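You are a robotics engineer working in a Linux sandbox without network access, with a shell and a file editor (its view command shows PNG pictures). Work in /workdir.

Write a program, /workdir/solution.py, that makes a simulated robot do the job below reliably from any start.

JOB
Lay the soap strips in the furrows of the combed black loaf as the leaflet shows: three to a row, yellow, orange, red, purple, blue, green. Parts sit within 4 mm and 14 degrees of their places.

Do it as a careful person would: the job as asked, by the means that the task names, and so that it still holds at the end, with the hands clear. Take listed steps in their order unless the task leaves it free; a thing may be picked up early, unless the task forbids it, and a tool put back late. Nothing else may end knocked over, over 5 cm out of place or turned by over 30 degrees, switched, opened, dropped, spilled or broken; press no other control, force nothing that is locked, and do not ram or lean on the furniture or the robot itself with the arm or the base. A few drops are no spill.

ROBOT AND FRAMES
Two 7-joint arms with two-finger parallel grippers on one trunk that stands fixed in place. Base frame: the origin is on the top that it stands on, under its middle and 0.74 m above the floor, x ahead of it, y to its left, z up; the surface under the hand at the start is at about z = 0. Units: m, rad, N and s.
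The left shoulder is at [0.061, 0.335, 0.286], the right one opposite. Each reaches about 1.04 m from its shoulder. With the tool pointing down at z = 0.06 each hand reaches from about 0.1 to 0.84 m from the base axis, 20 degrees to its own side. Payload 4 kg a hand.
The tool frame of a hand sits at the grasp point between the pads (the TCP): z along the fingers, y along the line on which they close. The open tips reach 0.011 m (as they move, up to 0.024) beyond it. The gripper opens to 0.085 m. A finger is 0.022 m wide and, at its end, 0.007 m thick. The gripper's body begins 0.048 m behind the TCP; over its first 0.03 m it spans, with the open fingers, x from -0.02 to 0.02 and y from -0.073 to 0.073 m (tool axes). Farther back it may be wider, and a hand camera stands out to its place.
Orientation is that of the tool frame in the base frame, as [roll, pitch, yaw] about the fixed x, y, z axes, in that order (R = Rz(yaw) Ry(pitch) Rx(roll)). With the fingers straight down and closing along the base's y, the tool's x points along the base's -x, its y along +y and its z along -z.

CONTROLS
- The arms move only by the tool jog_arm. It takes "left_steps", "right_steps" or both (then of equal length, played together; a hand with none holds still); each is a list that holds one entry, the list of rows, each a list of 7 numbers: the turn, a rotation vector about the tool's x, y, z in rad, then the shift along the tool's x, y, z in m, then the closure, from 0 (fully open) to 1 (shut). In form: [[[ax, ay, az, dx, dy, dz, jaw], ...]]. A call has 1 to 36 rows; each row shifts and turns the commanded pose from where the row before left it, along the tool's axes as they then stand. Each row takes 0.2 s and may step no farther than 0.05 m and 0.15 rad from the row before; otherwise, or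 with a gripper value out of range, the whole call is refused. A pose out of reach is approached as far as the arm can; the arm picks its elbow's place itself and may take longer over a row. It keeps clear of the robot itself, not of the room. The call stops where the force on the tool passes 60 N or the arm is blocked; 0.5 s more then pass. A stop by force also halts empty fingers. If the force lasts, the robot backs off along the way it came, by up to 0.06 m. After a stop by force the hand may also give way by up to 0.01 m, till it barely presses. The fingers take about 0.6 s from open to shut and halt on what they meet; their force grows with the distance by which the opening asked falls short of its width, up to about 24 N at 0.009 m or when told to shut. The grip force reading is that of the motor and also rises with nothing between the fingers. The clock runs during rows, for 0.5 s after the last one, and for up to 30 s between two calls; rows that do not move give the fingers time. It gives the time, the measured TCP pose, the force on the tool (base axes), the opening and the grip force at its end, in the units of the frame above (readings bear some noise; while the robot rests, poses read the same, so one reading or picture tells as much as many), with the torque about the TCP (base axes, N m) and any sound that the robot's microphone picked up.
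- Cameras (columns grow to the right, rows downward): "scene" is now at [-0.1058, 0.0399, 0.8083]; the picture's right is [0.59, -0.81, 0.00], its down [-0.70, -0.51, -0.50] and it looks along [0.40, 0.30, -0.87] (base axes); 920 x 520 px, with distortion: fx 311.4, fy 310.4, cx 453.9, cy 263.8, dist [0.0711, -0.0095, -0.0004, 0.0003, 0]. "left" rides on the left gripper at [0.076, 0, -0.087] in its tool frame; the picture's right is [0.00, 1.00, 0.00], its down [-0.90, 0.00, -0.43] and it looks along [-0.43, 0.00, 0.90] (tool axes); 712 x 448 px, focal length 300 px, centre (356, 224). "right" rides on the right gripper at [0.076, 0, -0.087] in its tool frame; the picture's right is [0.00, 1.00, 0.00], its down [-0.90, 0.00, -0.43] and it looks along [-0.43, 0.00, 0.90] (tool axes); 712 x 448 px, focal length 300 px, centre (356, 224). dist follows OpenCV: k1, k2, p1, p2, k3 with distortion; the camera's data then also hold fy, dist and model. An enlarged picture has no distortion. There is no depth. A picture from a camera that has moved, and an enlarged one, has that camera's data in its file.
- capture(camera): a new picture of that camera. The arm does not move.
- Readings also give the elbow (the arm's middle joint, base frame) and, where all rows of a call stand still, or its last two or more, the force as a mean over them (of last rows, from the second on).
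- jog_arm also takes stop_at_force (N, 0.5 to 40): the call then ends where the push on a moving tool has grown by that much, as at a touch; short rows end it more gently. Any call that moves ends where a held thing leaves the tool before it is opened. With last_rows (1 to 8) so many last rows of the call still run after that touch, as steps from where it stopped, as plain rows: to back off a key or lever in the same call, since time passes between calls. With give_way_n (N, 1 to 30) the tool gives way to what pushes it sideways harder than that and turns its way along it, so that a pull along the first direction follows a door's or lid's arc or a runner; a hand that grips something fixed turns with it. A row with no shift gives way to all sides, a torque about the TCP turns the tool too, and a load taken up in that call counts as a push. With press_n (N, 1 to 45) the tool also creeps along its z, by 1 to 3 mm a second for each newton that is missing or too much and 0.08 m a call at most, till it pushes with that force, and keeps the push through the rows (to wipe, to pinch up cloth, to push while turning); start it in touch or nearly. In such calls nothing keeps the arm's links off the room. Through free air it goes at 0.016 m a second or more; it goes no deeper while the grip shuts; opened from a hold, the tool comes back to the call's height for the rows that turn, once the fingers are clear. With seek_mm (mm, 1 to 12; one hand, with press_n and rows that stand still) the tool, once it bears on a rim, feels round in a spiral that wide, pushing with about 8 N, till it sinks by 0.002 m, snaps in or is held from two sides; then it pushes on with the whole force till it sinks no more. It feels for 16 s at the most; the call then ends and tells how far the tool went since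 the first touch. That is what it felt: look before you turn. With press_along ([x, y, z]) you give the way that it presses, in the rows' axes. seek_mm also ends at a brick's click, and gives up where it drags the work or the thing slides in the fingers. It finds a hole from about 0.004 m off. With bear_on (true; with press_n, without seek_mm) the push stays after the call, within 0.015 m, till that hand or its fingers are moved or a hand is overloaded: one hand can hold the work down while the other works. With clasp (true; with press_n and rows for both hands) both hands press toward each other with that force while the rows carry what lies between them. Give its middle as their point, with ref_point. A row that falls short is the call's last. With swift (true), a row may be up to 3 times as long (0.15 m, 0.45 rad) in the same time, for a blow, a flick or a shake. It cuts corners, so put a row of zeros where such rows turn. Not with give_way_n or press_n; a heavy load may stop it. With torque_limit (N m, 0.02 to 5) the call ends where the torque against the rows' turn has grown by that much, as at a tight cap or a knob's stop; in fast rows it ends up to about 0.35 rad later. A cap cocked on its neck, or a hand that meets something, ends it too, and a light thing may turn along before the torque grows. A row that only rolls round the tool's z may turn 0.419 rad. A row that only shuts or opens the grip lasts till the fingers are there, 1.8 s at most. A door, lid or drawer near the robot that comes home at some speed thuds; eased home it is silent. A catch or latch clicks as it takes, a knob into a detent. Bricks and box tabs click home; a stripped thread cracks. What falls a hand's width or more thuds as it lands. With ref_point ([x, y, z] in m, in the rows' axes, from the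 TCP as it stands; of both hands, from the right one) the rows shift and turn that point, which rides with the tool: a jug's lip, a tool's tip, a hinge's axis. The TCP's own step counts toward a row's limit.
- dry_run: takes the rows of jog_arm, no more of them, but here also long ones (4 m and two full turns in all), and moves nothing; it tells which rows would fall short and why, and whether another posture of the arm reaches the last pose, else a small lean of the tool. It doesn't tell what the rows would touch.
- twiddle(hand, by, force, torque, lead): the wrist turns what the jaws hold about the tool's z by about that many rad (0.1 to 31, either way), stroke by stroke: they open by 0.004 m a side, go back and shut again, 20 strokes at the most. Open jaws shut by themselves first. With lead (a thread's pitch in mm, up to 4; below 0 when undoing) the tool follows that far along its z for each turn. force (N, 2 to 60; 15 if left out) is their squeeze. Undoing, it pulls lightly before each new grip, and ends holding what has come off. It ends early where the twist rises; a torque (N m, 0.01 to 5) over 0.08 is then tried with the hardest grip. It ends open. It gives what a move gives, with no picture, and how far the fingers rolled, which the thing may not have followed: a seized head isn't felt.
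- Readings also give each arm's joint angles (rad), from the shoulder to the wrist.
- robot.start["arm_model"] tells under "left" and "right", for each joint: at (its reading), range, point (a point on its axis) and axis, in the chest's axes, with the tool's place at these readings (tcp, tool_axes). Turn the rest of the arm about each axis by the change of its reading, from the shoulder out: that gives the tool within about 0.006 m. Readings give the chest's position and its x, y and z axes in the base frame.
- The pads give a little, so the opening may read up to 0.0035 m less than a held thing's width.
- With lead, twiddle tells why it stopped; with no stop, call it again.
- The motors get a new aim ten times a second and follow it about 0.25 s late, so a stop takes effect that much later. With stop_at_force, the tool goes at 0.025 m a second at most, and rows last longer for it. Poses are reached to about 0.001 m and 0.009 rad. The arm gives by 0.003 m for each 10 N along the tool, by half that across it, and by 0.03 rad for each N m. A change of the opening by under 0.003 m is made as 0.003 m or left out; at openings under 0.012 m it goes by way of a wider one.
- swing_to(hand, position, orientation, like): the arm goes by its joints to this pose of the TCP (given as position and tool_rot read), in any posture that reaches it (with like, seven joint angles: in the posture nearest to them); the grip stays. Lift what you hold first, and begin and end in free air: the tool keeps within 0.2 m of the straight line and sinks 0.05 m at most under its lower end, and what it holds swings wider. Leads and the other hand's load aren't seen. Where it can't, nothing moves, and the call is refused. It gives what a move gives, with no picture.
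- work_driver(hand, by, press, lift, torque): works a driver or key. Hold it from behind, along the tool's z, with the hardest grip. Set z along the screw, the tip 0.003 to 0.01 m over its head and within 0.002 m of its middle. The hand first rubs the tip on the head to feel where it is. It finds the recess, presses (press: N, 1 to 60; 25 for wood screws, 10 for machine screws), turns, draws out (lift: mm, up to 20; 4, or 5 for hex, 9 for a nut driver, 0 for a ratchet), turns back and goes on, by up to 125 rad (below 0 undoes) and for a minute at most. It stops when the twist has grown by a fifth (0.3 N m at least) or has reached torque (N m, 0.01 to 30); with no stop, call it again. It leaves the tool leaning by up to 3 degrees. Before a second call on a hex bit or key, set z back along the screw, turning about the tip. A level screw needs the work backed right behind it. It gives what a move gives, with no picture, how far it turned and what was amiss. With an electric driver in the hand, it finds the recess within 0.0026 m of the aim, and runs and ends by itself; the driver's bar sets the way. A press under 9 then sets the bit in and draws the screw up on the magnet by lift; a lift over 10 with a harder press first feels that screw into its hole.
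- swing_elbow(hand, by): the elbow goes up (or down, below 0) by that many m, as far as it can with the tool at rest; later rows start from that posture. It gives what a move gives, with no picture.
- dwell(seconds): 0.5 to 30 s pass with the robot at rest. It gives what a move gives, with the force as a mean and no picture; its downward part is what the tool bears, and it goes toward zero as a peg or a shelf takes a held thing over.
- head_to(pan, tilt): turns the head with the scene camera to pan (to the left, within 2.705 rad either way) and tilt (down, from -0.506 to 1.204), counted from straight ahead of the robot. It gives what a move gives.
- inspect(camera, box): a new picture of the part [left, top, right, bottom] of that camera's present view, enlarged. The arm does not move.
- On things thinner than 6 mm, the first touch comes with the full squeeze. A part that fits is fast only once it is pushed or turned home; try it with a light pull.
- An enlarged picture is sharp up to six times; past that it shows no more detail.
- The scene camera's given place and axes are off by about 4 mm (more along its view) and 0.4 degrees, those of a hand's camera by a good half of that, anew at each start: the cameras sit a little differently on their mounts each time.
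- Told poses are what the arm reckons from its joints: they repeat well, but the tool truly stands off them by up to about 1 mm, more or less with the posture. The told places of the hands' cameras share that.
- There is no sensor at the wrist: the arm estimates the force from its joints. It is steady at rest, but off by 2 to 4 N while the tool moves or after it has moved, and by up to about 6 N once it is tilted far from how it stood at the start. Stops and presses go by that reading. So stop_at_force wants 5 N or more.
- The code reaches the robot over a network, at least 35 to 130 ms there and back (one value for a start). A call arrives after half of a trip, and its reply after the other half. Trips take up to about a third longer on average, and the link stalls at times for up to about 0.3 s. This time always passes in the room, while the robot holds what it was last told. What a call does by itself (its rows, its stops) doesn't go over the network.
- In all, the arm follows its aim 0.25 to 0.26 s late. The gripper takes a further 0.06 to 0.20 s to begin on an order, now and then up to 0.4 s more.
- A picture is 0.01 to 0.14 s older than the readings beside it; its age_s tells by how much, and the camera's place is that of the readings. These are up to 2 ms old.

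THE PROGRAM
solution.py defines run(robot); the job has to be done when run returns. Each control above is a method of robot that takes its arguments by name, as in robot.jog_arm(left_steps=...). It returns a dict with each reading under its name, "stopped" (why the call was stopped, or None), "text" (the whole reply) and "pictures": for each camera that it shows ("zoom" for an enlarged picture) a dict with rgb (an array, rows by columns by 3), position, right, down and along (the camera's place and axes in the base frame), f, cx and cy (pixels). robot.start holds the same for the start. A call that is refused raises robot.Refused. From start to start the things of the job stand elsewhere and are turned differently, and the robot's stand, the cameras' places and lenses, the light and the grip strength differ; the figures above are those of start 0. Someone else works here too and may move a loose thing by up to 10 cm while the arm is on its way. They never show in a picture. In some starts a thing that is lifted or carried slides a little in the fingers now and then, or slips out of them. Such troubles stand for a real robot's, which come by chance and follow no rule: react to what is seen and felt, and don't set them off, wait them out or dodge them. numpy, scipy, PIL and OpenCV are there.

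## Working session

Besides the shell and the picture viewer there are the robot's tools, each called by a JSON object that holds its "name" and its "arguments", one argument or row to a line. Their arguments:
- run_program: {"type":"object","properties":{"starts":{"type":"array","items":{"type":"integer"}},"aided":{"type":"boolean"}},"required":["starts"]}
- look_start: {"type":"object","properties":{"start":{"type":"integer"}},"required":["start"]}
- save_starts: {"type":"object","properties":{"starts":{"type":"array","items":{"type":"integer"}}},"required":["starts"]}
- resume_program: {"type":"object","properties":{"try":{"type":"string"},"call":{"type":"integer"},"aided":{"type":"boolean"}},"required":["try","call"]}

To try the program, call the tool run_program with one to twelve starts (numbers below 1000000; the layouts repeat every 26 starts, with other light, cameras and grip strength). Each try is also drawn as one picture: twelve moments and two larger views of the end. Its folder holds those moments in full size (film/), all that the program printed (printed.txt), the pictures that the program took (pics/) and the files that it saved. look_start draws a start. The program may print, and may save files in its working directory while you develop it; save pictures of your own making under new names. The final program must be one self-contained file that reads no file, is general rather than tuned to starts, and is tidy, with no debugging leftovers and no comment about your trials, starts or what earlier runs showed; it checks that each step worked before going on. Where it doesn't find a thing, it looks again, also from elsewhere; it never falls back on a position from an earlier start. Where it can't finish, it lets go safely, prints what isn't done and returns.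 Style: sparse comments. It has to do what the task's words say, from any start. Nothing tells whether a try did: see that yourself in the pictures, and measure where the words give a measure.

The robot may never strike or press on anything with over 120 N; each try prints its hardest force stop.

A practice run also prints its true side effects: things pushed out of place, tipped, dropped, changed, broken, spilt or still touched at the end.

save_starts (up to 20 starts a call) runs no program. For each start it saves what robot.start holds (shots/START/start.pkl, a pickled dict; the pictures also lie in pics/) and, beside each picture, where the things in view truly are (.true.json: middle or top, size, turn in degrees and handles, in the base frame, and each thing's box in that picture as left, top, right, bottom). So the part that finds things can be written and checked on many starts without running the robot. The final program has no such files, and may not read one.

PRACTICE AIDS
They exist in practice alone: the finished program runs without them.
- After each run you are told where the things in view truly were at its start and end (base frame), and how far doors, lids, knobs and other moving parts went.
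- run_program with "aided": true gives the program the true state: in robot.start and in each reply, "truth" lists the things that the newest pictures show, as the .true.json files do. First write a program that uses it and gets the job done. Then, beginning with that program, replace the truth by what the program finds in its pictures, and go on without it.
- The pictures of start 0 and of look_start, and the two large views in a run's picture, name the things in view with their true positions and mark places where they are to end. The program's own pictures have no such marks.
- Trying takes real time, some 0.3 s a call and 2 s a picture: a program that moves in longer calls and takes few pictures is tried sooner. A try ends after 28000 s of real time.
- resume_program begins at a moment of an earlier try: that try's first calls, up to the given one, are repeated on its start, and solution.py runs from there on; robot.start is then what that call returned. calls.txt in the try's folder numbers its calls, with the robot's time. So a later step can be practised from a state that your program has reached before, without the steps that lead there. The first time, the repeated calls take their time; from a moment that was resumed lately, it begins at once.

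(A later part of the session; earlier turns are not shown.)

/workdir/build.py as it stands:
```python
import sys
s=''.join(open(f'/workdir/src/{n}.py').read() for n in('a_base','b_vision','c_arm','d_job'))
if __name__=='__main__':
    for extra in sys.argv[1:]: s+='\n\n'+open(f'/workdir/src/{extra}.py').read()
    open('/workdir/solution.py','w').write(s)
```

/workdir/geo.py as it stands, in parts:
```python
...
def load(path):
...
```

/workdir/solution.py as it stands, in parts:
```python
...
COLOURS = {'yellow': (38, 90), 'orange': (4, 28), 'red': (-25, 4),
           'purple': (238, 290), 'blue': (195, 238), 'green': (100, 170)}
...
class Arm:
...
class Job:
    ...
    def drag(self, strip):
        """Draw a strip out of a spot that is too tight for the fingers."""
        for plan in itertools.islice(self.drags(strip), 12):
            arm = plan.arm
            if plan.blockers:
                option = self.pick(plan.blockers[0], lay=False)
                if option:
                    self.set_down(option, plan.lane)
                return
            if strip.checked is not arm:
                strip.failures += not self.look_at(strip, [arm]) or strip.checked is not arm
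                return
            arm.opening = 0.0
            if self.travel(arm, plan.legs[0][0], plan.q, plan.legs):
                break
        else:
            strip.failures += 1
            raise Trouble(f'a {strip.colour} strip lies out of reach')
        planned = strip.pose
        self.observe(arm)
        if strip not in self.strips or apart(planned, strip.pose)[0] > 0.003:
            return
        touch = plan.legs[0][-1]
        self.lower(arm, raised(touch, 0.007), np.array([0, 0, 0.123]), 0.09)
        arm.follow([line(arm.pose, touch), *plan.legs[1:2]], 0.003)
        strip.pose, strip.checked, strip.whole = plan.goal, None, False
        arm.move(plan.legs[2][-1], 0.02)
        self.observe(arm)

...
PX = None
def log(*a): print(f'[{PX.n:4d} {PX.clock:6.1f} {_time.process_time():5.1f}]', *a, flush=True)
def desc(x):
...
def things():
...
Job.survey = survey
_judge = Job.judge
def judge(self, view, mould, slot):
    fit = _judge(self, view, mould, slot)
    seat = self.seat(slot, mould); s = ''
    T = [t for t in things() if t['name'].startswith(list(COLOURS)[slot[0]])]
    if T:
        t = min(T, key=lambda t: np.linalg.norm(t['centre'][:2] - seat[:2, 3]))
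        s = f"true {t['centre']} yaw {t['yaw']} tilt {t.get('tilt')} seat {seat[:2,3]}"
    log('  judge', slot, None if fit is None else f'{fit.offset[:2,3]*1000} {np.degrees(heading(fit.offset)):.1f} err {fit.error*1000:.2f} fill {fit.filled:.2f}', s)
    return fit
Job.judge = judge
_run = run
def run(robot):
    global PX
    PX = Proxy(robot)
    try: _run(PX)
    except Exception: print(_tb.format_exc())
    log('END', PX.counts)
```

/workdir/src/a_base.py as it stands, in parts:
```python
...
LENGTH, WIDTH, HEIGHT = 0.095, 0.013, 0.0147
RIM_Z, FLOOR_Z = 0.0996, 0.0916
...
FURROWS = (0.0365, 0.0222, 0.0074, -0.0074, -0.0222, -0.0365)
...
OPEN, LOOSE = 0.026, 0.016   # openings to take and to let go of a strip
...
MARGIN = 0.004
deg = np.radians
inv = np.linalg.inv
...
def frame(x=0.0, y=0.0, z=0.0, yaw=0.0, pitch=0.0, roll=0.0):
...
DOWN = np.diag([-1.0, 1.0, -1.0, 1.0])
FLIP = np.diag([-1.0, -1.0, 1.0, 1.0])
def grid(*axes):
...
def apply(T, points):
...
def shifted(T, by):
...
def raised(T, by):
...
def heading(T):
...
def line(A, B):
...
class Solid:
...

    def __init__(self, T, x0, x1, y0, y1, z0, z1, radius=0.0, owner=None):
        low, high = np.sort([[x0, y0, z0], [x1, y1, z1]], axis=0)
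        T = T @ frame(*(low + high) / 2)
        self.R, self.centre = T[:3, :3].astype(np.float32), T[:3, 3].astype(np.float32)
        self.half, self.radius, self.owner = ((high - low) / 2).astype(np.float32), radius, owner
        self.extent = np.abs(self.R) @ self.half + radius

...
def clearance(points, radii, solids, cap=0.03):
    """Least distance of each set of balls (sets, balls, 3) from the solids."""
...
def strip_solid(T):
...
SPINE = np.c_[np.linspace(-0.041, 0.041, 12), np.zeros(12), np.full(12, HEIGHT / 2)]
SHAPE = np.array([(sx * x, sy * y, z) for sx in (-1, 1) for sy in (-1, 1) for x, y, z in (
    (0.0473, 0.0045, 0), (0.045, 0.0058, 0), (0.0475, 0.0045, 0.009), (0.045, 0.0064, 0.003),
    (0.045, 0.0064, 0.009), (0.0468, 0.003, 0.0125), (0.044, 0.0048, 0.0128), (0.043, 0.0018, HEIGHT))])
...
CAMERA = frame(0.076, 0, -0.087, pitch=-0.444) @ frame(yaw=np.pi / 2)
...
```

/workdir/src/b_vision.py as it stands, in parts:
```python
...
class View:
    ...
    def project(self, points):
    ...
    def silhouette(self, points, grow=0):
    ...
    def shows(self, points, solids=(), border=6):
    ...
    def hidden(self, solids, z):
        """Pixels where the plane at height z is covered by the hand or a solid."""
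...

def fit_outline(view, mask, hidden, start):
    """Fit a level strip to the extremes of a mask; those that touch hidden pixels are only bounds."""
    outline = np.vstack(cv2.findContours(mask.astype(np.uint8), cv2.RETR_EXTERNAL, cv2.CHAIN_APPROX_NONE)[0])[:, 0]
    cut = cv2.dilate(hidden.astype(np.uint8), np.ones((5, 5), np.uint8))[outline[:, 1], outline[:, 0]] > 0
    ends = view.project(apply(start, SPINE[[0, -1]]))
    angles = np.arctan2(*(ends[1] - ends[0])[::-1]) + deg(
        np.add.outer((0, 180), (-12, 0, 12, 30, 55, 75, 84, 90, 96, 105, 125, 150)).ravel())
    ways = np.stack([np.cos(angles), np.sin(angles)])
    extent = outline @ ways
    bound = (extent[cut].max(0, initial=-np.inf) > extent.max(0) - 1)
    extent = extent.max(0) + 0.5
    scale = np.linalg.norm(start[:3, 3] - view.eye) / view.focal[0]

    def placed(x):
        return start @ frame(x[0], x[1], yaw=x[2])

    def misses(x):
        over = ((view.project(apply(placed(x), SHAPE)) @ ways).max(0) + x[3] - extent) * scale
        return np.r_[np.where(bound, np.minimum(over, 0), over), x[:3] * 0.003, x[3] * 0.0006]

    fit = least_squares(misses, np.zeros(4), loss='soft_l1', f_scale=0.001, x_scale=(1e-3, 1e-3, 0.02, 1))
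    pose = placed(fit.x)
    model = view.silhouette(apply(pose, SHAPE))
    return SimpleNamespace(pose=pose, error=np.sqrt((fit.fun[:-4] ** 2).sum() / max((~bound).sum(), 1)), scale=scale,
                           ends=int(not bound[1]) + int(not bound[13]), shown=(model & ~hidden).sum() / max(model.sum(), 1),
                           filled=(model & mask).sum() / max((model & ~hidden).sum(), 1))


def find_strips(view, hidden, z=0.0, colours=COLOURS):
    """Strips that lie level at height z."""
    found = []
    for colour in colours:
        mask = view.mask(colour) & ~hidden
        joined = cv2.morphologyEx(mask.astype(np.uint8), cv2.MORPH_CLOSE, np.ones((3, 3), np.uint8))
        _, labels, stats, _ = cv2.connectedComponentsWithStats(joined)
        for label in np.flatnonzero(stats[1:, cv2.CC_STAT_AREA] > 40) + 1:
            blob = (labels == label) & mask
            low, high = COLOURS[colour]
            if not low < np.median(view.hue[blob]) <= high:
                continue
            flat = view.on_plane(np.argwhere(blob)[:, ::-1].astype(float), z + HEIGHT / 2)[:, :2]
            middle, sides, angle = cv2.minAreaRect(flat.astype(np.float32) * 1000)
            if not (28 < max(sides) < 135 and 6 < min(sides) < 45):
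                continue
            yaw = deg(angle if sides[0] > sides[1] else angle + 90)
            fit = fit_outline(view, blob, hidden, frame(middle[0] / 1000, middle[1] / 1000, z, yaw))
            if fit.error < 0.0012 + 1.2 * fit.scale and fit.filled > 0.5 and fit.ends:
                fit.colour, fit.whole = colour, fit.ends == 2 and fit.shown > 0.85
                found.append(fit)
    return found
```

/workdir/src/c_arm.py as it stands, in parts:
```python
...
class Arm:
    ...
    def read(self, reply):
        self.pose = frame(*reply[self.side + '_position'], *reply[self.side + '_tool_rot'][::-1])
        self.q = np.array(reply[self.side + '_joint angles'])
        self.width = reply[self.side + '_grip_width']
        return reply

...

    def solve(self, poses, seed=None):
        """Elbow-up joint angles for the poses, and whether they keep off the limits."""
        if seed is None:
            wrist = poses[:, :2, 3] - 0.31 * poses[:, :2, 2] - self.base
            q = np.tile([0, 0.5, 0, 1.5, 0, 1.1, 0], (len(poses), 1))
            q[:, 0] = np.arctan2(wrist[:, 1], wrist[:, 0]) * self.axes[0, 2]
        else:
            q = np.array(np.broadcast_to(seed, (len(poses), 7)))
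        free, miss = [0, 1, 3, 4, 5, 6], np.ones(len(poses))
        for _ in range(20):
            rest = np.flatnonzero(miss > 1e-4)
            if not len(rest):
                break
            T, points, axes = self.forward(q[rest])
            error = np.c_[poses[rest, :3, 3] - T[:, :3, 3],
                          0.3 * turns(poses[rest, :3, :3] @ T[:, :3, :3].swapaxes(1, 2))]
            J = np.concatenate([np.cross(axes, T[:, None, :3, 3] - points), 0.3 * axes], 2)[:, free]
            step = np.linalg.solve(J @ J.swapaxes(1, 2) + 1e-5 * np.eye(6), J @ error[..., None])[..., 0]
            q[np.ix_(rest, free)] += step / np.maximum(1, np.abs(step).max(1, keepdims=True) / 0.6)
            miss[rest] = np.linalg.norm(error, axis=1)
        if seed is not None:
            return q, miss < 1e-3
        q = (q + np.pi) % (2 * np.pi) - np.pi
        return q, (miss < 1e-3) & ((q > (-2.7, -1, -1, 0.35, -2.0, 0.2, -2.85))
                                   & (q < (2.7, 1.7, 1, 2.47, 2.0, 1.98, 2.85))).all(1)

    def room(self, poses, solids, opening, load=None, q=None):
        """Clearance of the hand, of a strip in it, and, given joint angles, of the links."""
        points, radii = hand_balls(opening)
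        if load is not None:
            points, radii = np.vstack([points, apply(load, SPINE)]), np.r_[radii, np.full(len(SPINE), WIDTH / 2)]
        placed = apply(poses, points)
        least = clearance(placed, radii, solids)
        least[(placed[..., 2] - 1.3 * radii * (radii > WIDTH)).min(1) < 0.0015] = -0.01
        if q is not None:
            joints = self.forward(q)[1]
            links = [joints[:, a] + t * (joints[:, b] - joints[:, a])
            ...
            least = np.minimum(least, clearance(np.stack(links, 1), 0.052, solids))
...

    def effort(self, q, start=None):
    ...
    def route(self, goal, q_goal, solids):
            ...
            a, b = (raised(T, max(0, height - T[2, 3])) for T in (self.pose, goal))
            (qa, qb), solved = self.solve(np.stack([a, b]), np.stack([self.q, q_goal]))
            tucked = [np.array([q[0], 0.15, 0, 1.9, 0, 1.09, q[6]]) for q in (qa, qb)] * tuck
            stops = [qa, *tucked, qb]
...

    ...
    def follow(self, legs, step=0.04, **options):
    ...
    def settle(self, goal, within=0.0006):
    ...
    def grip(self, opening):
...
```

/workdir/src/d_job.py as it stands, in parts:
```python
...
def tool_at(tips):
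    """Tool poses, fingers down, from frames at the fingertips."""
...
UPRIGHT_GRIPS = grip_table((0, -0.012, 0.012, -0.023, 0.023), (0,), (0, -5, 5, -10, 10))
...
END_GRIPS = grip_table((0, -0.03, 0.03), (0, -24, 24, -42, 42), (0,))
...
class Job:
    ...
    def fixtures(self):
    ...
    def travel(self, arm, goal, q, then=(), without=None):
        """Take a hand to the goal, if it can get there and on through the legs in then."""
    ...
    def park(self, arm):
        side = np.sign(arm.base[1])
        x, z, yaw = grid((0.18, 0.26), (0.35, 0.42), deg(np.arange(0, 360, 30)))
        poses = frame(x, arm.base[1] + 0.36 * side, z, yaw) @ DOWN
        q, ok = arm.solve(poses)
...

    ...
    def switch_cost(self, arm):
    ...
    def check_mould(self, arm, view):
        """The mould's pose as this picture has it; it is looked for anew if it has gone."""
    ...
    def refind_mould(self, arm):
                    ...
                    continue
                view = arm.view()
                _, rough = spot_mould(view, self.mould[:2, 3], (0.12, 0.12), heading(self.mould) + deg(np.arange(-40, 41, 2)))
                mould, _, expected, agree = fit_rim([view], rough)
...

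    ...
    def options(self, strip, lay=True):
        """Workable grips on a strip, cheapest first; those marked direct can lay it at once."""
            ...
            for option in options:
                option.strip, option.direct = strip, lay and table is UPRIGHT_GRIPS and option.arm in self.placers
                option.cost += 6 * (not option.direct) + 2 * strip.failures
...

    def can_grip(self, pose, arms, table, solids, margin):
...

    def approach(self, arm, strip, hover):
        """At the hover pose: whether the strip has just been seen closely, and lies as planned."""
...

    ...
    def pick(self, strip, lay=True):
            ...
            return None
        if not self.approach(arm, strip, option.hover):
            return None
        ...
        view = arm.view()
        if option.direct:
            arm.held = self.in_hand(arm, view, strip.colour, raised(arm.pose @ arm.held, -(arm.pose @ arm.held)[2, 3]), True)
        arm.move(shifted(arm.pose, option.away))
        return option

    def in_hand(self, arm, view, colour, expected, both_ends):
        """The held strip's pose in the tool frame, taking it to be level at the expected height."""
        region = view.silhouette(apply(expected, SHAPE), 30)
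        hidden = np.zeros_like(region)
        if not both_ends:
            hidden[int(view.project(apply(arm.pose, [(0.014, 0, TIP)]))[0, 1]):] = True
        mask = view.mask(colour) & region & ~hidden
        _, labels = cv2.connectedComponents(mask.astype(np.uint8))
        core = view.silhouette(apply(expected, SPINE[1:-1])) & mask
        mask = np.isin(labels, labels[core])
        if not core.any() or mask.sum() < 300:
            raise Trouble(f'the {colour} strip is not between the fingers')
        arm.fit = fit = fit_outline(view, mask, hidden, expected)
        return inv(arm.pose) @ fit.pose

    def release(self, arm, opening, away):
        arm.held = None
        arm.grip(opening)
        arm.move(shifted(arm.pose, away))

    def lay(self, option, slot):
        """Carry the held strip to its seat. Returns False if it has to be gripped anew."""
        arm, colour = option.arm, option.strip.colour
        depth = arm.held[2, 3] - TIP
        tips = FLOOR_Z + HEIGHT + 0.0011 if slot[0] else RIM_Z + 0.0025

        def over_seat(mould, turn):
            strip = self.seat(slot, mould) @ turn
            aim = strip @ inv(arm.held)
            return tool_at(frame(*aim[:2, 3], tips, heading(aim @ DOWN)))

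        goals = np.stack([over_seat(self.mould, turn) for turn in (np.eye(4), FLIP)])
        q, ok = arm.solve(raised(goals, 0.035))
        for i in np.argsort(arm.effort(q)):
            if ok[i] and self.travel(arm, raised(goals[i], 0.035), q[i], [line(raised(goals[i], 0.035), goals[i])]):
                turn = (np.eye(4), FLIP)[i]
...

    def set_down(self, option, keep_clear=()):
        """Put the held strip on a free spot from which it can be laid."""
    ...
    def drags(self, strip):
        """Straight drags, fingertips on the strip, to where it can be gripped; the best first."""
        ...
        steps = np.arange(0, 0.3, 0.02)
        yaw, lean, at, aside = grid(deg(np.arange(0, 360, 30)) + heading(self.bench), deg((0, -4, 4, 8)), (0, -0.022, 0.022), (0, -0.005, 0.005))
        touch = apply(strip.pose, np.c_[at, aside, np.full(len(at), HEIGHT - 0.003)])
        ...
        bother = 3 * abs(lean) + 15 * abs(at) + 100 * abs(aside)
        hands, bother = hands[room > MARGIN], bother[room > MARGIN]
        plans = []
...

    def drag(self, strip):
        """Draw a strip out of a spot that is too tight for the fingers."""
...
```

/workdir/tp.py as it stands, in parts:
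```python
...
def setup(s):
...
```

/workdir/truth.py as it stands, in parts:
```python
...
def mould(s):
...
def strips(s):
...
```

View /workdir/v/a.png

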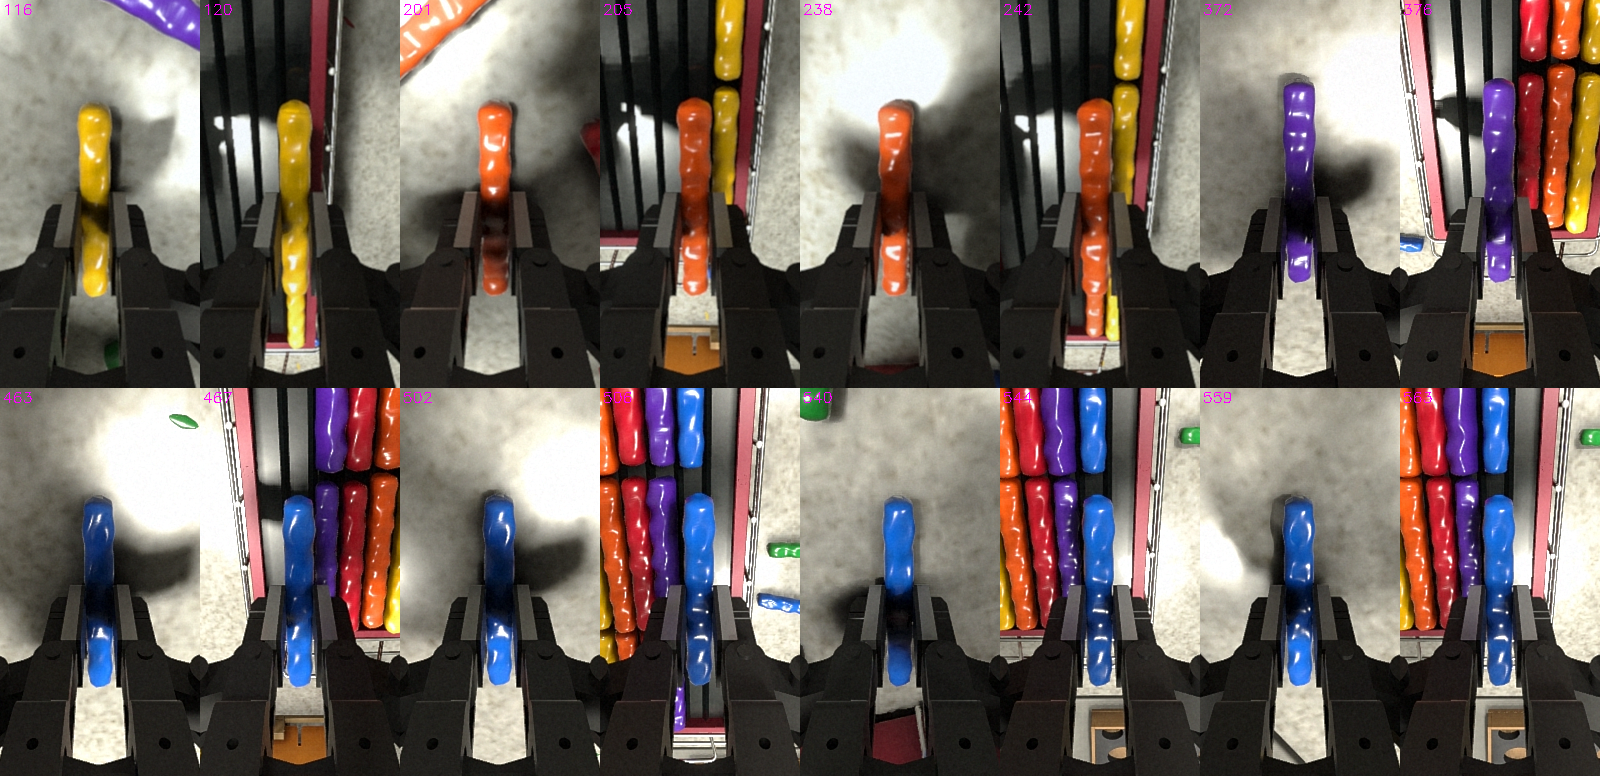

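```bash
cd /workdir
cat > t.py <<'EOF'
from tp import *
job=setup(0); arm=job.arms[0]; F=job.fixtures(); M=job.mould
for yaw in (180,):
  for v in (0,.13,.17,.21):
    print('yaw',yaw,'v',v)
    for lean in (-12,-8,-4,0,4,8,12):
        u=np.arange(.075,.13,.005)
        H=M@tool_at(frame(u,v,HEIGHT-.003,deg(yaw-180),deg(lean)))
        print('  lean',lean,np.round(arm.room(H,F,0.0)*1000).astype(int), 'cam u',np.round((inv(M)@H[0]@CAMERA)[[0,2],3],3))
print(u)
EOF
python t.py
```

```text
yaw 180 v 0
  lean -12 [-12 -12 -12 -12 -12 -12 -12 -12 -12 -12 -12 -12] cam u [-0.023  0.105]
  lean -8 [-12 -12 -12 -12 -12 -12 -12 -12 -12 -12 -12 -12] cam u [-0.016  0.111]
  lean -4 [-12 -12  -1   4   5   5   5   5   4 -10 -10 -10] cam u [-0.009  0.118]
  lean 0 [-12   0   5  11  12  12  11   6   0 -10 -10 -10] cam u [-0.001  0.123]
  lean 4 [ -1   4   9  14  11   7   3  -1 -10 -10 -10 -10] cam u [0.007 0.128]
  lean 8 [  2   7  10   6   2  -2  -7 -10 -10 -10 -10 -10] cam u [0.015 0.133]
  lean 12 [  5   5   0  -4  -8 -12 -10 -10 -10 -10 -10 -10] cam u [0.024 0.136]
yaw 180 v 0.13
  lean -12 [-12 -12 -12 -12 -12 -12 -12 -12 -12 -12 -12 -12] cam u [-0.023  0.105]
  lean -8 [-12 -12 -12 -12 -12 -12 -12 -12 -12 -12 -12 -12] cam u [-0.016  0.111]
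  lean -4 [-12 -12  -1   4   5   5   5   5   4 -10 -10 -10] cam u [-0.009  0.118]
  lean 0 [-12   0   5   5   5   5   5   5   0 -10 -10 -10] cam u [-0.001  0.123]
  lean 4 [ -1   4   8   8   8   7   3  -1 -10 -10 -10 -10] cam u [0.007 0.128]
  lean 8 [  2   7  10   6   2  -2  -7 -10 -10 -10 -10 -10] cam u [0.015 0.133]
  lean 12 [  5   5   0  -4  -8 -12 -10 -10 -10 -10 -10 -10] cam u [0.024 0.136]
yaw 180 v 0.17
  lean -12 [-12 -12 -12 -12 -12 -12 -12 -12 -12 -12 -12 -12] cam u [-0.023  0.105]
  lean -8 [-12 -12 -12 -12 -12 -12 -12 -12 -12 -12 -12 -12] cam u [-0.016  0.111]
  lean -4 [-12 -12  -1 -13 -13 -13 -13 -13 -13 -13 -13 -13] cam u [-0.009  0.118]
  lean 0 [-12  -2  -2  -2  -2  -2  -2  -2  -2  -2  -2  -1] cam u [-0.001  0.123]
  lean 4 [ -1   4   4   4   4   4   3  -1 -10 -10 -10 -10] cam u [0.007 0.128]
  lean 8 [  2   7  10   6   2  -2  -7 -10 -10 -10 -10 -10] cam u [0.015 0.133]
  lean 12 [  5   5   0  -4  -8 -12 -10 -10 -10 -10 -10 -10] cam u [0.024 0.136]
yaw 180 v 0.21
  lean -12 [-12 -12 -12 -12 -12   1   1   1   1   1   1 -10] cam u [-0.023  0.105]
  lean -8 [-12 -12 -12  -2   1   1   1   1   1   1 -10 -10] cam u [-0.016  0.111]
  lean -4 [-12 -12  -1   1   1   1   1   1   1 -10 -10 -10] cam u [-0.009  0.118]
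  lean 0 [-12   0   1   1   1   1   1   1   0 -10 -10 -10] cam u [-0.001  0.123]
  lean 4 [  0   5   5   5   5   5   3  -1 -10 -10 -10 -10] cam u [0.007 0.128]
  lean 8 [  4   9  10   6   2  -2  -7 -10 -10 -10 -10 -10] cam u [0.015 0.133]
  lean 12 [  8   5   0  -4  -8 -12 -10 -10 -10 -10 -10 -10] cam u [0.024 0.136]
[0.075 0.08  0.085 0.09  0.095 0.1   0.105 0.11  0.115 0.12  0.125 0.13 ]
```

```bash
cd /workdir && cat > t.py <<'EOF'
from tp import *
S=pickle.load(open('shots/0/start.pkl','rb')); print(S['arm_model']['left']['range'])
for s in range(26):
    m=truth.mould(s)
    g=[(n,round(x-m[0],3),round(y-m[1],3),'y',y,a) for n,x,y,a in truth.strips(s) if x-m[0]>0.05 and abs(y-m[1])<.22]
    if g: print(s,m[1],g)
job=setup(0); arm=job.arms[0]
for y in (.2,.25,.3,.335,.4,.45):
    T=tool_at(frame(.48,y,.012))[None]
    out=[]
    for q3 in (-1.2,-.8,-.4,0,.4,.8,1.2):
        q,ok=arm.solve(T); q=q[0]; 
        for a in np.linspace(0,q3,5): q[2]=a; q=arm.solve(T,q)[0][0]
        out.append((round(float(q[6]%(2*np.pi)-np.pi),2),round(float(q[4]),2)))
    print(y,out)
EOF
python t.py; grep -h "^" runs/016_start6/printed.txt | cut -c1-200 | head -20
```

```text
[[-3.05433, 3.05433], [-2.19911, 2.19911], [-3.05433, 3.05433], [0.03491, 2.53073], [-3.05433, 3.05433], [-2.04204, 2.04204], [-3.05433, 3.05433]]
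0 0.481 [('red', np.float64(0.101), np.float64(-0.057), 'y', 0.424, -67.0)]
3 0.281 [('purple', np.float64(0.118), np.float64(0.117), 'y', 0.398, -90.0)]
6 0.081 [('red', np.float64(0.112), np.float64(-0.076), 'y', 0.005, -86.0)]
9 0.481 [('orange', np.float64(0.105), np.float64(-0.007), 'y', 0.474, 100.0)]
11 0.081 [('orange', np.float64(0.096), np.float64(-0.18), 'y', -0.099, -83.0)]
13 0.281 [('orange', np.float64(0.095), np.float64(-0.215), 'y', 0.066, -9.0)]
14 0.081 [('red', np.float64(0.098), np.float64(0.04), 'y', 0.121, 77.0)]
20 0.081 [('yellow', np.float64(0.062), np.float64(0.219), 'y', 0.3, 1.0)]
21 0.481 [('purple', np.float64(0.091), np.float64(0.054), 'y', 0.535, 92.0)]
23 0.481 [('purple', np.float64(0.1), np.float64(0.186), 'y', 0.667, -102.0)]
0.2 [(-1.3, 1.19), (-1.06, 0.86), (-0.71, 0.46), (-0.3, -0.0), (0.11, -0.45), (0.45, -0.83), (0.68, -1.12)]
0.25 [(-1.21, 1.19), (-0.97, 0.87), (-0.62, 0.47), (-0.19, -0.0), (0.24, -0.46), (0.58, -0.83), (0.82, -1.13)]
0.3 [(-1.11, 1.2), (-0.86, 0.88), (-0.51, 0.47), (-0.07, -0.0), (0.36, -0.46), (0.71, -0.84), (0.95, -1.13)]
0.335 [(-1.03, 1.2), (-0.78, 0.88), (-0.42, 0.48), (0.01, -0.0), (0.45, -0.46), (0.79, -0.84), (1.04, -1.13)]
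0.4 [(-0.86, 1.19), (-0.62, 0.88), (-0.26, 0.47), (0.17, -0.0), (0.59, -0.46), (0.93, -0.84), (1.18, -1.13)]
0.45 [(-0.73, 1.19), (-0.49, 0.87), (-0.14, 0.46), (0.28, -0.0), (0.69, -0.45), (1.03, -0.83), (1.27, -1.13)]
l [0.245  0.124  0.0498] err [ 0.6 -8.9  3.2] [349   1  -4] w 0.0129 F [0.9, 0.2, -0.8] 29.6  ['left hand out of reach, approached as far as the arm can: row 3 (row 3: joint 4 at its end (1 is at the 
l [0.245  0.124  0.0298] err [ 0.8 -8.4 21.1] [0 0 0] w 0.0129 F [2.0, -0.2, -1.5] 29.5  ['left hand out of reach, approached as far as the arm can: row 1 (row 1: joint 4 at its end (1 is at the shoul
l [0.245  0.1387 0.0508] err [  2.4 -16.1   1.6] [5 2 0] w 0.0175 F [1.4, 0.0, -2.3] 0.0  ['left hand out of reach, approached as far as the arm can: row 2 (row 2: joint 4 at its end (1 is at the shou
l [0.245  0.124  0.0503] err [  1.  -15.8   2. ] [330   7  -2] w 0.0145 F [1.8, -0.6, -3.1] 30.0  ['left hand out of reach, approached as far as the arm can: row 3 (row 3: joint 4 at its end (1 is at 
l [0.245  0.124  0.0303] err [  0.6 -14.7  21.7] [0 0 0] w 0.0145 F [1.8, -1.3, -2.8] 29.7  ['left hand out of reach, approached as far as the arm can: row 1 (row 1: joint 4 at its end (1 is at the sh
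l [0.245  0.1387 0.0513] err [  1.9 -21.2   1.2] [8 0 1] w 0.0195 F [1.8, 1.5, -1.1] 0.0  ['left hand out of reach, approached as far as the arm can: row 2 (row 2: joint 4 at its end (1 is at the shou
l [0.245  0.124  0.0503] err [  1.6 -11.9   2.4] [333   2  -4] w 0.0145 F [2.2, 1.7, -0.9] 30.0  ['left hand out of reach, approached as far as the arm can: row 3 (row 3: joint 4 at its end (1 is at t
l [0.245  0.124  0.0303] err [  1.6 -12.2  21.3] [0 0 0] w 0.0145 F [0.8, 0.0, -1.5] 29.3  ['left hand out of reach, approached as far as the arm can: row 1 (row 1: joint 4 at its end (1 is at the sho
l [0.245  0.1387 0.0513] err [  2.8 -18.6   1.3] [ 7 11  0] w 0.0195 F [1.7, 1.8, -1.3] 0.0  ['left hand out of reach, approached as far as the arm can: row 2 (row 2: joint 4 at its end (1 is at the s
l [0.245  0.124  0.0498] err [ 2.6 -5.4  3. ] [351   4  -1] w 0.0129 F [0.5, 0.1, -1.4] 30.1  ['left hand out of reach, approached as far as the arm can: row 3 (row 3: joint 4 at its end (1 is at the 
l [0.245  0.124  0.0298] err [ 2.3 -4.4 20.9] [0 0 0] w 0.0129 F [1.6, 0.3, -2.4] 29.9  ['left hand out of reach, approached as far as the arm can: row 1 (row 1: joint 4 at its end (1 is at the should
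l [0.245  0.1387 0.0508] err [  3.2 -15.2   0.1] [8 3 0] w 0.0175 F [0.4, 0.5, -1.8] 0.0  ['left hand out of reach, approached as far as the arm can: row 1 (row 1: joint 4 at its end (1 is at the shou
l [0.245  0.1273 0.0497] err [  1.1 -18.1   3.3] [508   1  -5] w 0.0145 F [0.7, 0.7, -0.2] 30.0  ['left hand out of reach, approached as far as the arm can: row 3 (row 3: joint 4 at its end (1 is at t
l [0.245  0.1273 0.0297] err [  1.6 -16.1  21.7] [2 0 0] w 0.0145 F [1.4, 0.6, -1.2] 30.1  ['left hand out of reach, approached as far as the arm can: row 1 (row 1: joint 4 at its end (1 is at the sho
l [0.245  0.1454 0.0478] err [  2.6 -26.9   2.7] [ 5  9 -1] w 0.0195 F [-0.5, 0.1, -0.9] 0.1  ['left hand out of reach, approached as far as the arm can: row 2 (row 2: joint 4 at its end (1 is at the 
l [0.245  0.1273 0.0492] err [ 3.1 -7.9  4.7] [524   3  -2] w 0.0129 F [1.9, 0.4, -1.4] 29.7  ['left hand out of reach, approached as far as the arm can: row 3 (row 3: joint 4 at its end (1 is at the 
l [0.245  0.1273 0.0292] err [ 3.8 -7.  17.1] [2 0 0] w 0.0129 F [0.9, -0.8, -1.2] 29.9  ['left hand out of reach, approached as far as the arm can: row 2 (row 2: joint 4 at its end (1 is at the shoul
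l [0.245  0.1454 0.0473] err [  4.1 -18.    0.3] [ 7 11  0] w 0.0175 F [-0.2, 1.7, 0.9] 0.1  ['left hand out of reach, approached as far as the arm can: row 2 (row 2: joint 4 at its end (1 is at the s
l [0.245  0.1273 0.0497] err [  3.  -17.4   3.4] [494   3  -8] w 0.0145 F [-1.6, -0.1, -1.3] 30.4  ['left hand out of reach, approached as far as the arm can: row 3 (row 3: joint 4 at its end (1 is at
l [0.245  0.1273 0.0297] err [  3.6 -15.8  20.8] [0 0 0] w 0.0145 F [1.1, 1.3, -2.6] 29.9  ['left hand out of reach, approached as far as the arm can: row 1 (row 1: joint 4 at its end (1 is at the sho
```

```bash
cd /workdir && python - <<'EOF'
def sub(p,a,b,n=1):
    s=open(p).read(); assert s.count(a)>=1,(p,a); open(p,'w').write(s.replace(a,b) if n==0 else s.replace(a,b,n))
def between(p,a,b,new):
    s=open(p).read(); i=s.index(a); j=s.index(b,i); open(p,'w').write(s[:i]+new+s[j:])
import inspect
open('ed.py','w').write('''def sub(p,a,b,n=1):
    p='/workdir/src/'+p+'.py'; s=open(p).read(); assert s.count(a)>=1,(p,a); open(p,'w').write(s.replace(a,b) if n==0 else s.replace(a,b,n))
def between(p,a,b,new):
    p='/workdir/src/'+p+'.py'; s=open(p).read(); i=s.index(a); j=s.index(b,i) if b else len(s); open(p,'w').write(s[:i]+new+s[j:])
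''')
EOF
python - <<'EOF'
from ed import *
sub('a_base',"radius=0.0, owner=None):","radius=0.0):")
sub('a_base',"self.half, self.radius, self.owner = ((high - low) / 2).astype(np.float32), radius, owner","self.half, self.radius = ((high - low) / 2).astype(np.float32), radius")
between('b_vision','def fit_outline','def find_strips','''class Outline:
    """The extremes of a mask in many directions; those that touch hidden pixels are only bounds."""

    def __init__(self, view, mask, hidden, pose):
        self.view, self.mask, self.hidden = view, mask, hidden
        edge = np.vstack(cv2.findContours(mask.astype(np.uint8), cv2.RETR_EXTERNAL, cv2.CHAIN_APPROX_NONE)[0])[:, 0]
        cut = cv2.dilate(hidden.astype(np.uint8), np.ones((5, 5), np.uint8))[edge[:, 1], edge[:, 0]] > 0
        ends = view.project(apply(pose, SPINE[[0, -1]]))
        angles = np.arctan2(*(ends[1] - ends[0])[::-1]) + deg(
            np.add.outer((0, 180), (-12, 0, 12, 30, 55, 75, 84, 90, 96, 105, 125, 150)).ravel())
        self.ways = np.stack([np.cos(angles), np.sin(angles)])
        extent = edge @ self.ways
        self.bound = extent[cut].max(0, initial=-np.inf) > extent.max(0) - 1
        self.extent = extent.max(0) + 0.5
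        self.scale = np.linalg.norm(pose[:3, 3] - view.eye) / view.focal[0]

    def misses(self, pose, grow):
        over = ((self.view.project(apply(pose, SHAPE)) @ self.ways).max(0) + grow - self.extent) * self.scale
        return np.where(self.bound, np.minimum(over, 0), over)


def fit_strip(outlines, start):
    """Fit a strip to its outlines: level at the given height from one, freely from several."""
    prior = np.array([0.0006, 0.003, 0.003, 0.003, 0.003, 0.0003])[:4 if len(outlines) == 1 else 6]

    def placed(x):
        _, along, across, yaw, z, pitch = np.r_[x, 0, 0][:6]
        return start @ frame(along, across, z, yaw, pitch)

    def misses(x):
        return np.concatenate([o.misses(placed(x), x[0]) for o in outlines] + [x * prior])

    fit = least_squares(misses, 0 * prior, loss='soft_l1', f_scale=0.001,
                        x_scale=(1, 1e-3, 1e-3, 0.02, 1e-3, 0.02)[:len(prior)])
    pose, first = placed(fit.x), outlines[0]
    model = first.view.silhouette(apply(pose, SHAPE))
    shown = (model & ~first.hidden).sum()
    error = np.sqrt((fit.fun[:-len(prior)] ** 2).sum() / max(sum((~o.bound).sum() for o in outlines), 1))
    return SimpleNamespace(pose=pose, error=error, scale=first.scale, ends=(~first.bound[[1, 13]]).sum(),
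                           shown=shown / max(model.sum(), 1), filled=(model & first.mask).sum() / max(shown, 1))


def strip_ends(view, colour, pose):
    """How far a strip's two ends stand off along its axis, the +x end first; nan where none shows."""
    mask = view.mask(colour).astype(np.float32)
    pixels = view.project(apply(pose, SHAPE))
    axis = np.diff(view.project(apply(pose, SPINE[[0, -1]])), axis=0)[0]
    steps, offsets = np.arange(-0.018, 0.02, 0.0002), []
    for sign in (1, -1):
        x, _, z = SHAPE[np.argmax(sign * pixels @ axis)]
        along, across = np.meshgrid(x + sign * steps, np.linspace(-0.003, 0.003, 9))
        band = view.project(apply(pose, np.stack([along, across, np.full_like(along, z)], -1)))
        inside = map_coordinates(mask, band[..., ::-1].transpose(2, 0, 1), order=1).mean(0) > 0.25
        falls = np.flatnonzero(inside[:-1] & ~inside[1:])
        offsets.append(sign * steps[falls[0]] if len(falls) else np.nan)
    return offsets


''')
sub('b_vision',"fit = fit_outline(view, blob, hidden, frame(middle[0] / 1000, middle[1] / 1000, z, yaw))",
 "rough = frame(middle[0] / 1000, middle[1] / 1000, z, yaw)\n            fit = fit_strip([Outline(view, blob, hidden, rough)], rough)")
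between('c_arm',"        if seed is not None:\n            return q, miss","    def room",'''        if seed is None:
            q = (q + np.pi) % (2 * np.pi) - np.pi
        return q, (miss < 1e-3) & ((q > (-2.7, -1, -1, 0.35, -2.0, 0.2, -3.4))
                                   & (q < (2.7, 1.7, 1, 2.47, 2.0, 1.98, 3.4))).all(1)

''')
sub('c_arm',"        self.width = reply[self.side + '_grip_width']\n","        self.width, self.force = reply[self.side + '_grip_width'], np.array(reply[self.side + '_ft_force'])\n")
sub('c_arm',"            (qa, qb), solved = self.solve(np.stack([a, b]), np.stack([self.q, q_goal]))\n","            (qa, qb), solved = self.solve(np.stack([a, b]), np.stack([self.q, q_goal]), np.inf)\n")
sub('c_arm',"    def solve(self, poses, seed=None):","    def solve(self, poses, seed=None, slack=0.0):")
sub('c_arm',"""((q > (-2.7, -1, -1, 0.35, -2.0, 0.2, -3.4))
                                   & (q < (2.7, 1.7, 1, 2.47, 2.0, 1.98, 3.4))).all(1)""","""((q + slack > (-2.7, -1, -1, 0.35, -2.0, 0.2, -3.4))
                                   & (q - slack < (2.7, 1.7, 1, 2.47, 2.0, 1.98, 3.4))).all(1)""")

sub('d_job',"x, z, yaw = grid((0.18, 0.26), (0.35, 0.42), deg(np.arange(0, 360, 30)))","x, z, yaw = grid((0.16, 0.24), (0.33, 0.4), deg(np.arange(0, 360, 30)))")
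sub('d_job',"arm.base[1] + 0.36 * side","arm.base[1] + 0.46 * side")
sub('d_job',"option.strip, option.direct = strip, lay and table is UPRIGHT_GRIPS and option.arm in self.placers",
 "option.strip, option.direct = strip, lay and option.grip[2, 2] < -0.9999 and option.arm in self.placers")
sub('d_job',"def approach(self, arm, strip, hover):","def approach(self, arm, strip):")
sub('d_job',"self.approach(arm, strip, option.hover)","self.approach(arm, strip)")
between('d_job',"        view = arm.view()\n        if option.direct:","    def set_down",'''        if option.direct:
            option.direct = self.measure_hold(arm, strip.colour)
        arm.move(shifted(arm.pose, option.away))
        return option

    def measure_hold(self, arm, colour):
        """Measure how the strip sits in the fingers, still on the bench; whether that is level and upright."""
        view = arm.view()
        if (arm.held[0, 0] < 0):
            arm.held = arm.held @ FLIP
        lying = arm.pose @ arm.held
        lying[2, 3] = 0
        mask = view.mask(colour) & view.silhouette(apply(lying, SHAPE * (1.2, 1.4, 1)))
        front, rear = strip_ends(view, colour, lying)
        if mask.sum() < 300 or not abs(front - rear) < 0.003 or arm.width > 0.0134:
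            return False
        fit = fit_strip([Outline(view, mask, np.zeros_like(mask), lying)], lying)
        arm.held = inv(arm.pose) @ lying @ frame((front + rear) / 2, (inv(lying) @ fit.pose)[1, 3])
        return True

    def check_hold(self, arm, view, option):
        """Follow a slide of the strip along the fingers; whether it is still held well enough to lay."""
        front, rear = strip_ends(view, option.strip.colour, arm.pose @ arm.held)
        if abs(front - rear) < 0.003:
            slide = (front + rear) / 2
        elif abs(front - rear) < 0.006:
            slide = front
        elif abs(front) < 0.002 and not rear > -0.012:
            slide = 0
        else:
            return False
        arm.held = arm.held @ frame(slide)
        return abs(arm.width - option.width) < 0.0006

    def release(self, arm, opening, away):
        arm.held = None
        arm.grip(opening)
        arm.move(shifted(arm.pose, away))

    def lay(self, option, slot):
        """Carry the held strip in from the bare side to its seat. Returns False if it has to be gripped anew."""
        arm = option.arm
        tips = FLOOR_Z + HEIGHT + 0.0011 if slot[0] else RIM_Z + 0.0025

        def way_in(mould, turn, out):
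            aim = self.seat(slot, mould) @ turn @ inv(arm.held)
            goal = tool_at(frame(*aim[:2, 3], tips, heading(aim @ DOWN)))
            above = raised(goal, FLOOR_Z + 0.029 - tips)
            return shifted(above, -(FURROWS[slot[0]] + out) * mould[:3, 0]), above, goal

        turns, outs = (np.eye(4), FLIP) * 3, np.repeat((0.08, 0.06, 0.04), 2)
        gates = np.stack([way_in(self.mould, turn, out)[0] for turn, out in zip(turns, outs)])
        q, ok = arm.solve(gates)
        for i in np.argsort(arm.effort(q) + 2 * (abs(q[:, 6]) > 2.6) - 40 * outs):
            gate, above, goal = way_in(self.mould, turns[i], outs[i])
            if ok[i] and self.travel(arm, gate, q[i], [line(gate, above), line(above, goal)]):
                break
        else:
            return False
        for there in (False, True):
            view = arm.view()
            mould = self.check_mould(arm, view)
            if not self.check_hold(arm, view, option):
                if there:
                    arm.follow([line(arm.pose, above), line(above, gate)], 0.02)
                return False
            _, above, goal = way_in(mould, turns[i], outs[i])
            if not there:
                arm.follow([line(arm.pose, above), line(above, goal)], 0.025)
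        arm.settle(goal, 0.0005)
        self.release(arm, LOOSE, [0, 0, 0.085] + (arm.pose @ arm.held - arm.pose)[:3, 3] * (1, 1, 0) - 0.028 * arm.pose[:3, 0])
        self.laid[slot] = option.strip.colour
        view = arm.view()
        self.judge(arm, view, self.check_mould(arm, view), slot)
        return True

    def judge(self, arm, view, mould, slot):
        seat = self.seat(slot, mould)
        return strip_ends(view, self.laid[slot], seat if seat[:3, 0] @ arm.pose[:3, 0] > 0 else seat @ FLIP)

''')
sub('d_job',"if (arm.held[0, 0] < 0):","if arm.held[0, 0] < 0:")
sub('d_job',"turns, outs = (np.eye(4), FLIP) * 3","ways, outs = (np.eye(4), FLIP) * 3")
sub('d_job',"zip(turns, outs)","zip(ways, outs)"); sub('d_job',"turns[i]","ways[i]",0)
# drags: easing stroke
sub('d_job',"deg((0, -4, 4, 8)), (0, -0.022, 0.022), (0, -0.005, 0.005))","deg((0, -2.5, 4, 7)), (0, -0.022, 0.022), (0, -0.004, 0.004))")
between('d_job',"        hands, bother = hands[room > MARGIN]","    def drag(self",'''        margin = np.clip(room.max() - 0.001, 0.0015, MARGIN)
        plans = []
        for angle in angles:
            moves = steps[:, None] * [np.cos(angle), np.sin(angle), 0]
            poses = shifted(np.tile(strip.pose, (len(steps), 1, 1)), moves)
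            spines = apply(poses, SPINE)
            free = clearance(spines, WIDTH / 2, fixtures)
            alive, least = np.flatnonzero(room > margin), room.copy()
            for k, move in list(enumerate(moves))[1:]:
                if free[k] < min(0.004, free[0] - 0.0005) or not len(alive):
                    break
                least[alive] = np.minimum(least[alive], self.arms[0].room(shifted(hands[alive], move), fixtures, 0.0))
                alive = alive[least[alive] > margin]
                if not len(alive):
                    break
                blockers = [s for s in others if clearance(spines[:k + 1], WIDTH / 2, [strip_solid(s.pose)]).min() < 0.012]
                costs = bother[alive] + 400 * np.maximum(0, 0.012 - least[alive])
                plan = dict(move=move, goal=poses[k], blockers=blockers, hands=hands[alive[np.argsort(costs)]],
                            lane=[strip_solid(T) for T in poses[:k + 1]])
                plans.append(SimpleNamespace(**plan, final=True, cost=8 * steps[k] + 4 * len(blockers) + costs.min()))
                if k == 1:
                    eased = self.arms[0].room(shifted(hands, move), fixtures, 0.0).max()
                    if eased > room.max() + 0.001:
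                        plans.append(SimpleNamespace(**plan, final=False, cost=100 - 1000 * eased + 4 * len(blockers)))
        for plan in sorted(plans, key=lambda plan: plan.cost):
            solids = fixtures + [strip_solid(s.pose) for s in others if s not in plan.blockers]
            if plan.final and not self.can_grip(plan.goal, self.arms, END_GRIPS, solids, 0.009):
                continue
            for arm in sorted(self.arms, key=lambda arm: (not arm.calibrated, self.switch_cost(arm))):
                stops = [raised(plan.hands, 0.13), plan.hands, shifted(plan.hands, plan.move), raised(shifted(plan.hands, plan.move), 0.13)]
                q, ok = arm.solve(stops[0])
                for stop in stops[1:]:
                    ok &= arm.solve(stop, q)[1]
                for i in np.flatnonzero(ok)[:3]:
                    legs = [line(a[i], b[i]) for a, b in zip(stops, stops[1:])]
                    if arm.room(np.concatenate(legs[::2])[::3], solids, 0.0).min() > margin:
                        yield SimpleNamespace(**vars(plan), arm=arm, q=q[i], legs=legs)

''')
EOF
cat > t.py <<'EOF'
from tp import *
for s in map(int,sys.argv[1:]):
    job=setup(s)
    for t in job.strips:
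        for n in range(4):
            if next(job.options(t),None): break
            t1=time.time(); p=next(job.drags(t),None)
            print(s,t.colour,np.round((inv(job.mould)@t.pose)[:2,3],3),round(np.degrees(heading(t.pose))),end=' ')
            if not p: print('NONE'); break
            H=p.legs[0][-1]
            print(p.arm.side,'move',np.round(p.move[:2],3),'final',p.final,'blk',len(p.blockers),f'cost {p.cost:.1f} lean {np.degrees(np.arcsin(H[2,0])):.1f} q7 {p.q[6]:.2f} room {p.arm.room(p.legs[1],job.fixtures(),0.).min()*1000:.1f} {time.time()-t1:.1f}s')
            t.pose=p.goal
            for b in p.blockers: b.pose=frame(5,5)
            if p.final: break
EOF
python t.py 0 3 6 9 14 21 23 2>&1 | tail -30
```

```text
0 red [ 0.101 -0.057] -67 left move [ 0.   -0.16] final True blk 0 cost 3.6 lean 7.0 q7 -2.91 room 8.9 3.7s
3 purple [0.118 0.117] -90 left move [-0.017  0.01 ] final False blk 0 cost 87.9 lean -2.5 q7 -2.98 room 4.0 2.5s
3 purple [0.101 0.127] -90 left move [0.  0.1] final True blk 0 cost 4.0 lean 4.0 q7 -2.98 room 4.5 4.0s
6 red [ 0.112 -0.076] -86 left move [-0.02  0.  ] final False blk 0 cost 85.8 lean 0.0 q7 2.50 room 7.5 3.2s
6 red [ 0.092 -0.076] -86 left move [ 0.   -0.12] final True blk 0 cost 3.0 lean 7.0 q7 2.55 room 8.9 3.8s
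9 orange [ 0.105 -0.007] 100 left move [-0.014  0.179] final True blk 1 cost 9.0 lean 4.0 q7 -2.80 room 4.5 4.1s
14 yellow [-0.147  0.299] 1 right move [ 0.   -0.02] final True blk 1 cost 4.2 lean 7.0 q7 -0.29 room 27.2 8.7s
14 red [0.098 0.04 ] 77 left move [0.  0.2] final True blk 1 cost 8.1 lean 7.0 q7 2.71 room 8.6 4.6s
14 purple [4.611 4.919] 0 NONE
21 purple [0.091 0.054] 92 left move [ 0.   -0.24] final True blk 0 cost 3.9 lean 7.0 q7 -2.74 room 8.9 4.3s
23 purple [0.1   0.186] -102 left move [-0.04   0.069] final True blk 0 cost 4.5 lean 4.0 q7 -2.48 room 4.8 3.1s
```

```bash
cd /workdir && python - <<'EOF'
from ed import *
sub('d_job',"for i in np.flatnonzero(ok)[:3]:\n                    legs","for i in np.flatnonzero(ok)[:2]:\n                    legs")
sub('d_job',"itertools.islice(self.drags(strip), 12)","itertools.islice(self.drags(strip), 40)")
sub('dev',"def log(*a): print(f'[{PX.n:4d} {PX.clock:6.1f} {_time.process_time():5.1f}]', *a, flush=True)",
"""import pickle as _pk, builtins as _b
LOG = open('log.txt', 'w'); VIEWS = []; JOB = None
def log(*a): _b.print(f'[{PX.n:4d} {PX.clock:6.1f}]', *a, file=LOG, flush=True)
def print(*a):
    log('PRINT', *a)
    if str(a[0]).startswith(('not done', 'Traceback')): _b.print(*a)
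_init = Job.__init__
def init(self, robot):
    global JOB
    JOB = self; _init(self, robot)
Job.__init__ = init
_view = Arm.view
def view(self, box=None):
    v = _view(self, box)
    VIEWS.append(dict(n=PX.n, side=self.side, pose=self.pose, mount=self.mount, width=self.width, cast=self.cast, mould=JOB.mould, bench=JOB.bench,
                      laid=dict(JOB.laid), held=self.held, truth=things(), box=box, strips=[(s.colour, s.pose) for s in JOB.strips]))
    return v
Arm.view = view
_ends = strip_ends
def strip_ends(view, colour, pose):
    r = _ends(view, colour, pose); log('    ends', np.round(np.array(r) * 1000, 1)); return r
_release = Job.release
def release(self, arm, opening, away):
    log('    release force', arm.force, 'z', arm.pose[2, 3].round(4), 'w', arm.width); _release(self, arm, opening, away)
Job.release = release""")
between('dev',"_judge = Job.judge","_run = run",'''_judge = Job.judge
def judge(self, arm, view, mould, slot):
    r = _judge(self, arm, view, mould, slot)
    seat = self.seat(slot, mould); s = ''
    T = [t for t in things() if t['name'].startswith(list(COLOURS)[slot[0]])]
    if T:
        t = min(T, key=lambda t: np.linalg.norm(t['centre'][:2] - seat[:2, 3]))
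        if np.linalg.norm(t['centre'][:2] - seat[:2, 3]) < .05 or slot[0] < 5:
            s = f"true {np.round((t['centre'][:2] - seat[:2,3])*1000,1)} z {t['centre'][2]} yaw {t['yaw']} tilt {t.get('tilt')}"
    log('  judge', slot, r if not isinstance(r, list) else np.round(np.array(r) * 1000, 1), s, 'mould', mould[:2, 3], np.degrees(heading(mould)).round(2))
    if slot[1] == 1:
        px = view.project(apply(seat, SHAPE)); lo, hi = px.min(0) - 15, px.max(0) + 15
        arm.view([max(lo[0] - 40, 0), max(lo[1], 0), min(hi[0] + 40, 712), min(hi[1], 448)])
    return r
Job.judge = judge
''')
sub('dev',"    log('END', PX.counts)\n","    log('END', PX.counts, 'cpu', round(_time.process_time()))\n    _pk.dump(VIEWS, open('views.pkl', 'wb'))\n")
EOF
python build.py dev; cd /tmp && python -c "import runpy;runpy.run_path('/workdir/solution.py')"
```

```text
(no output)
```

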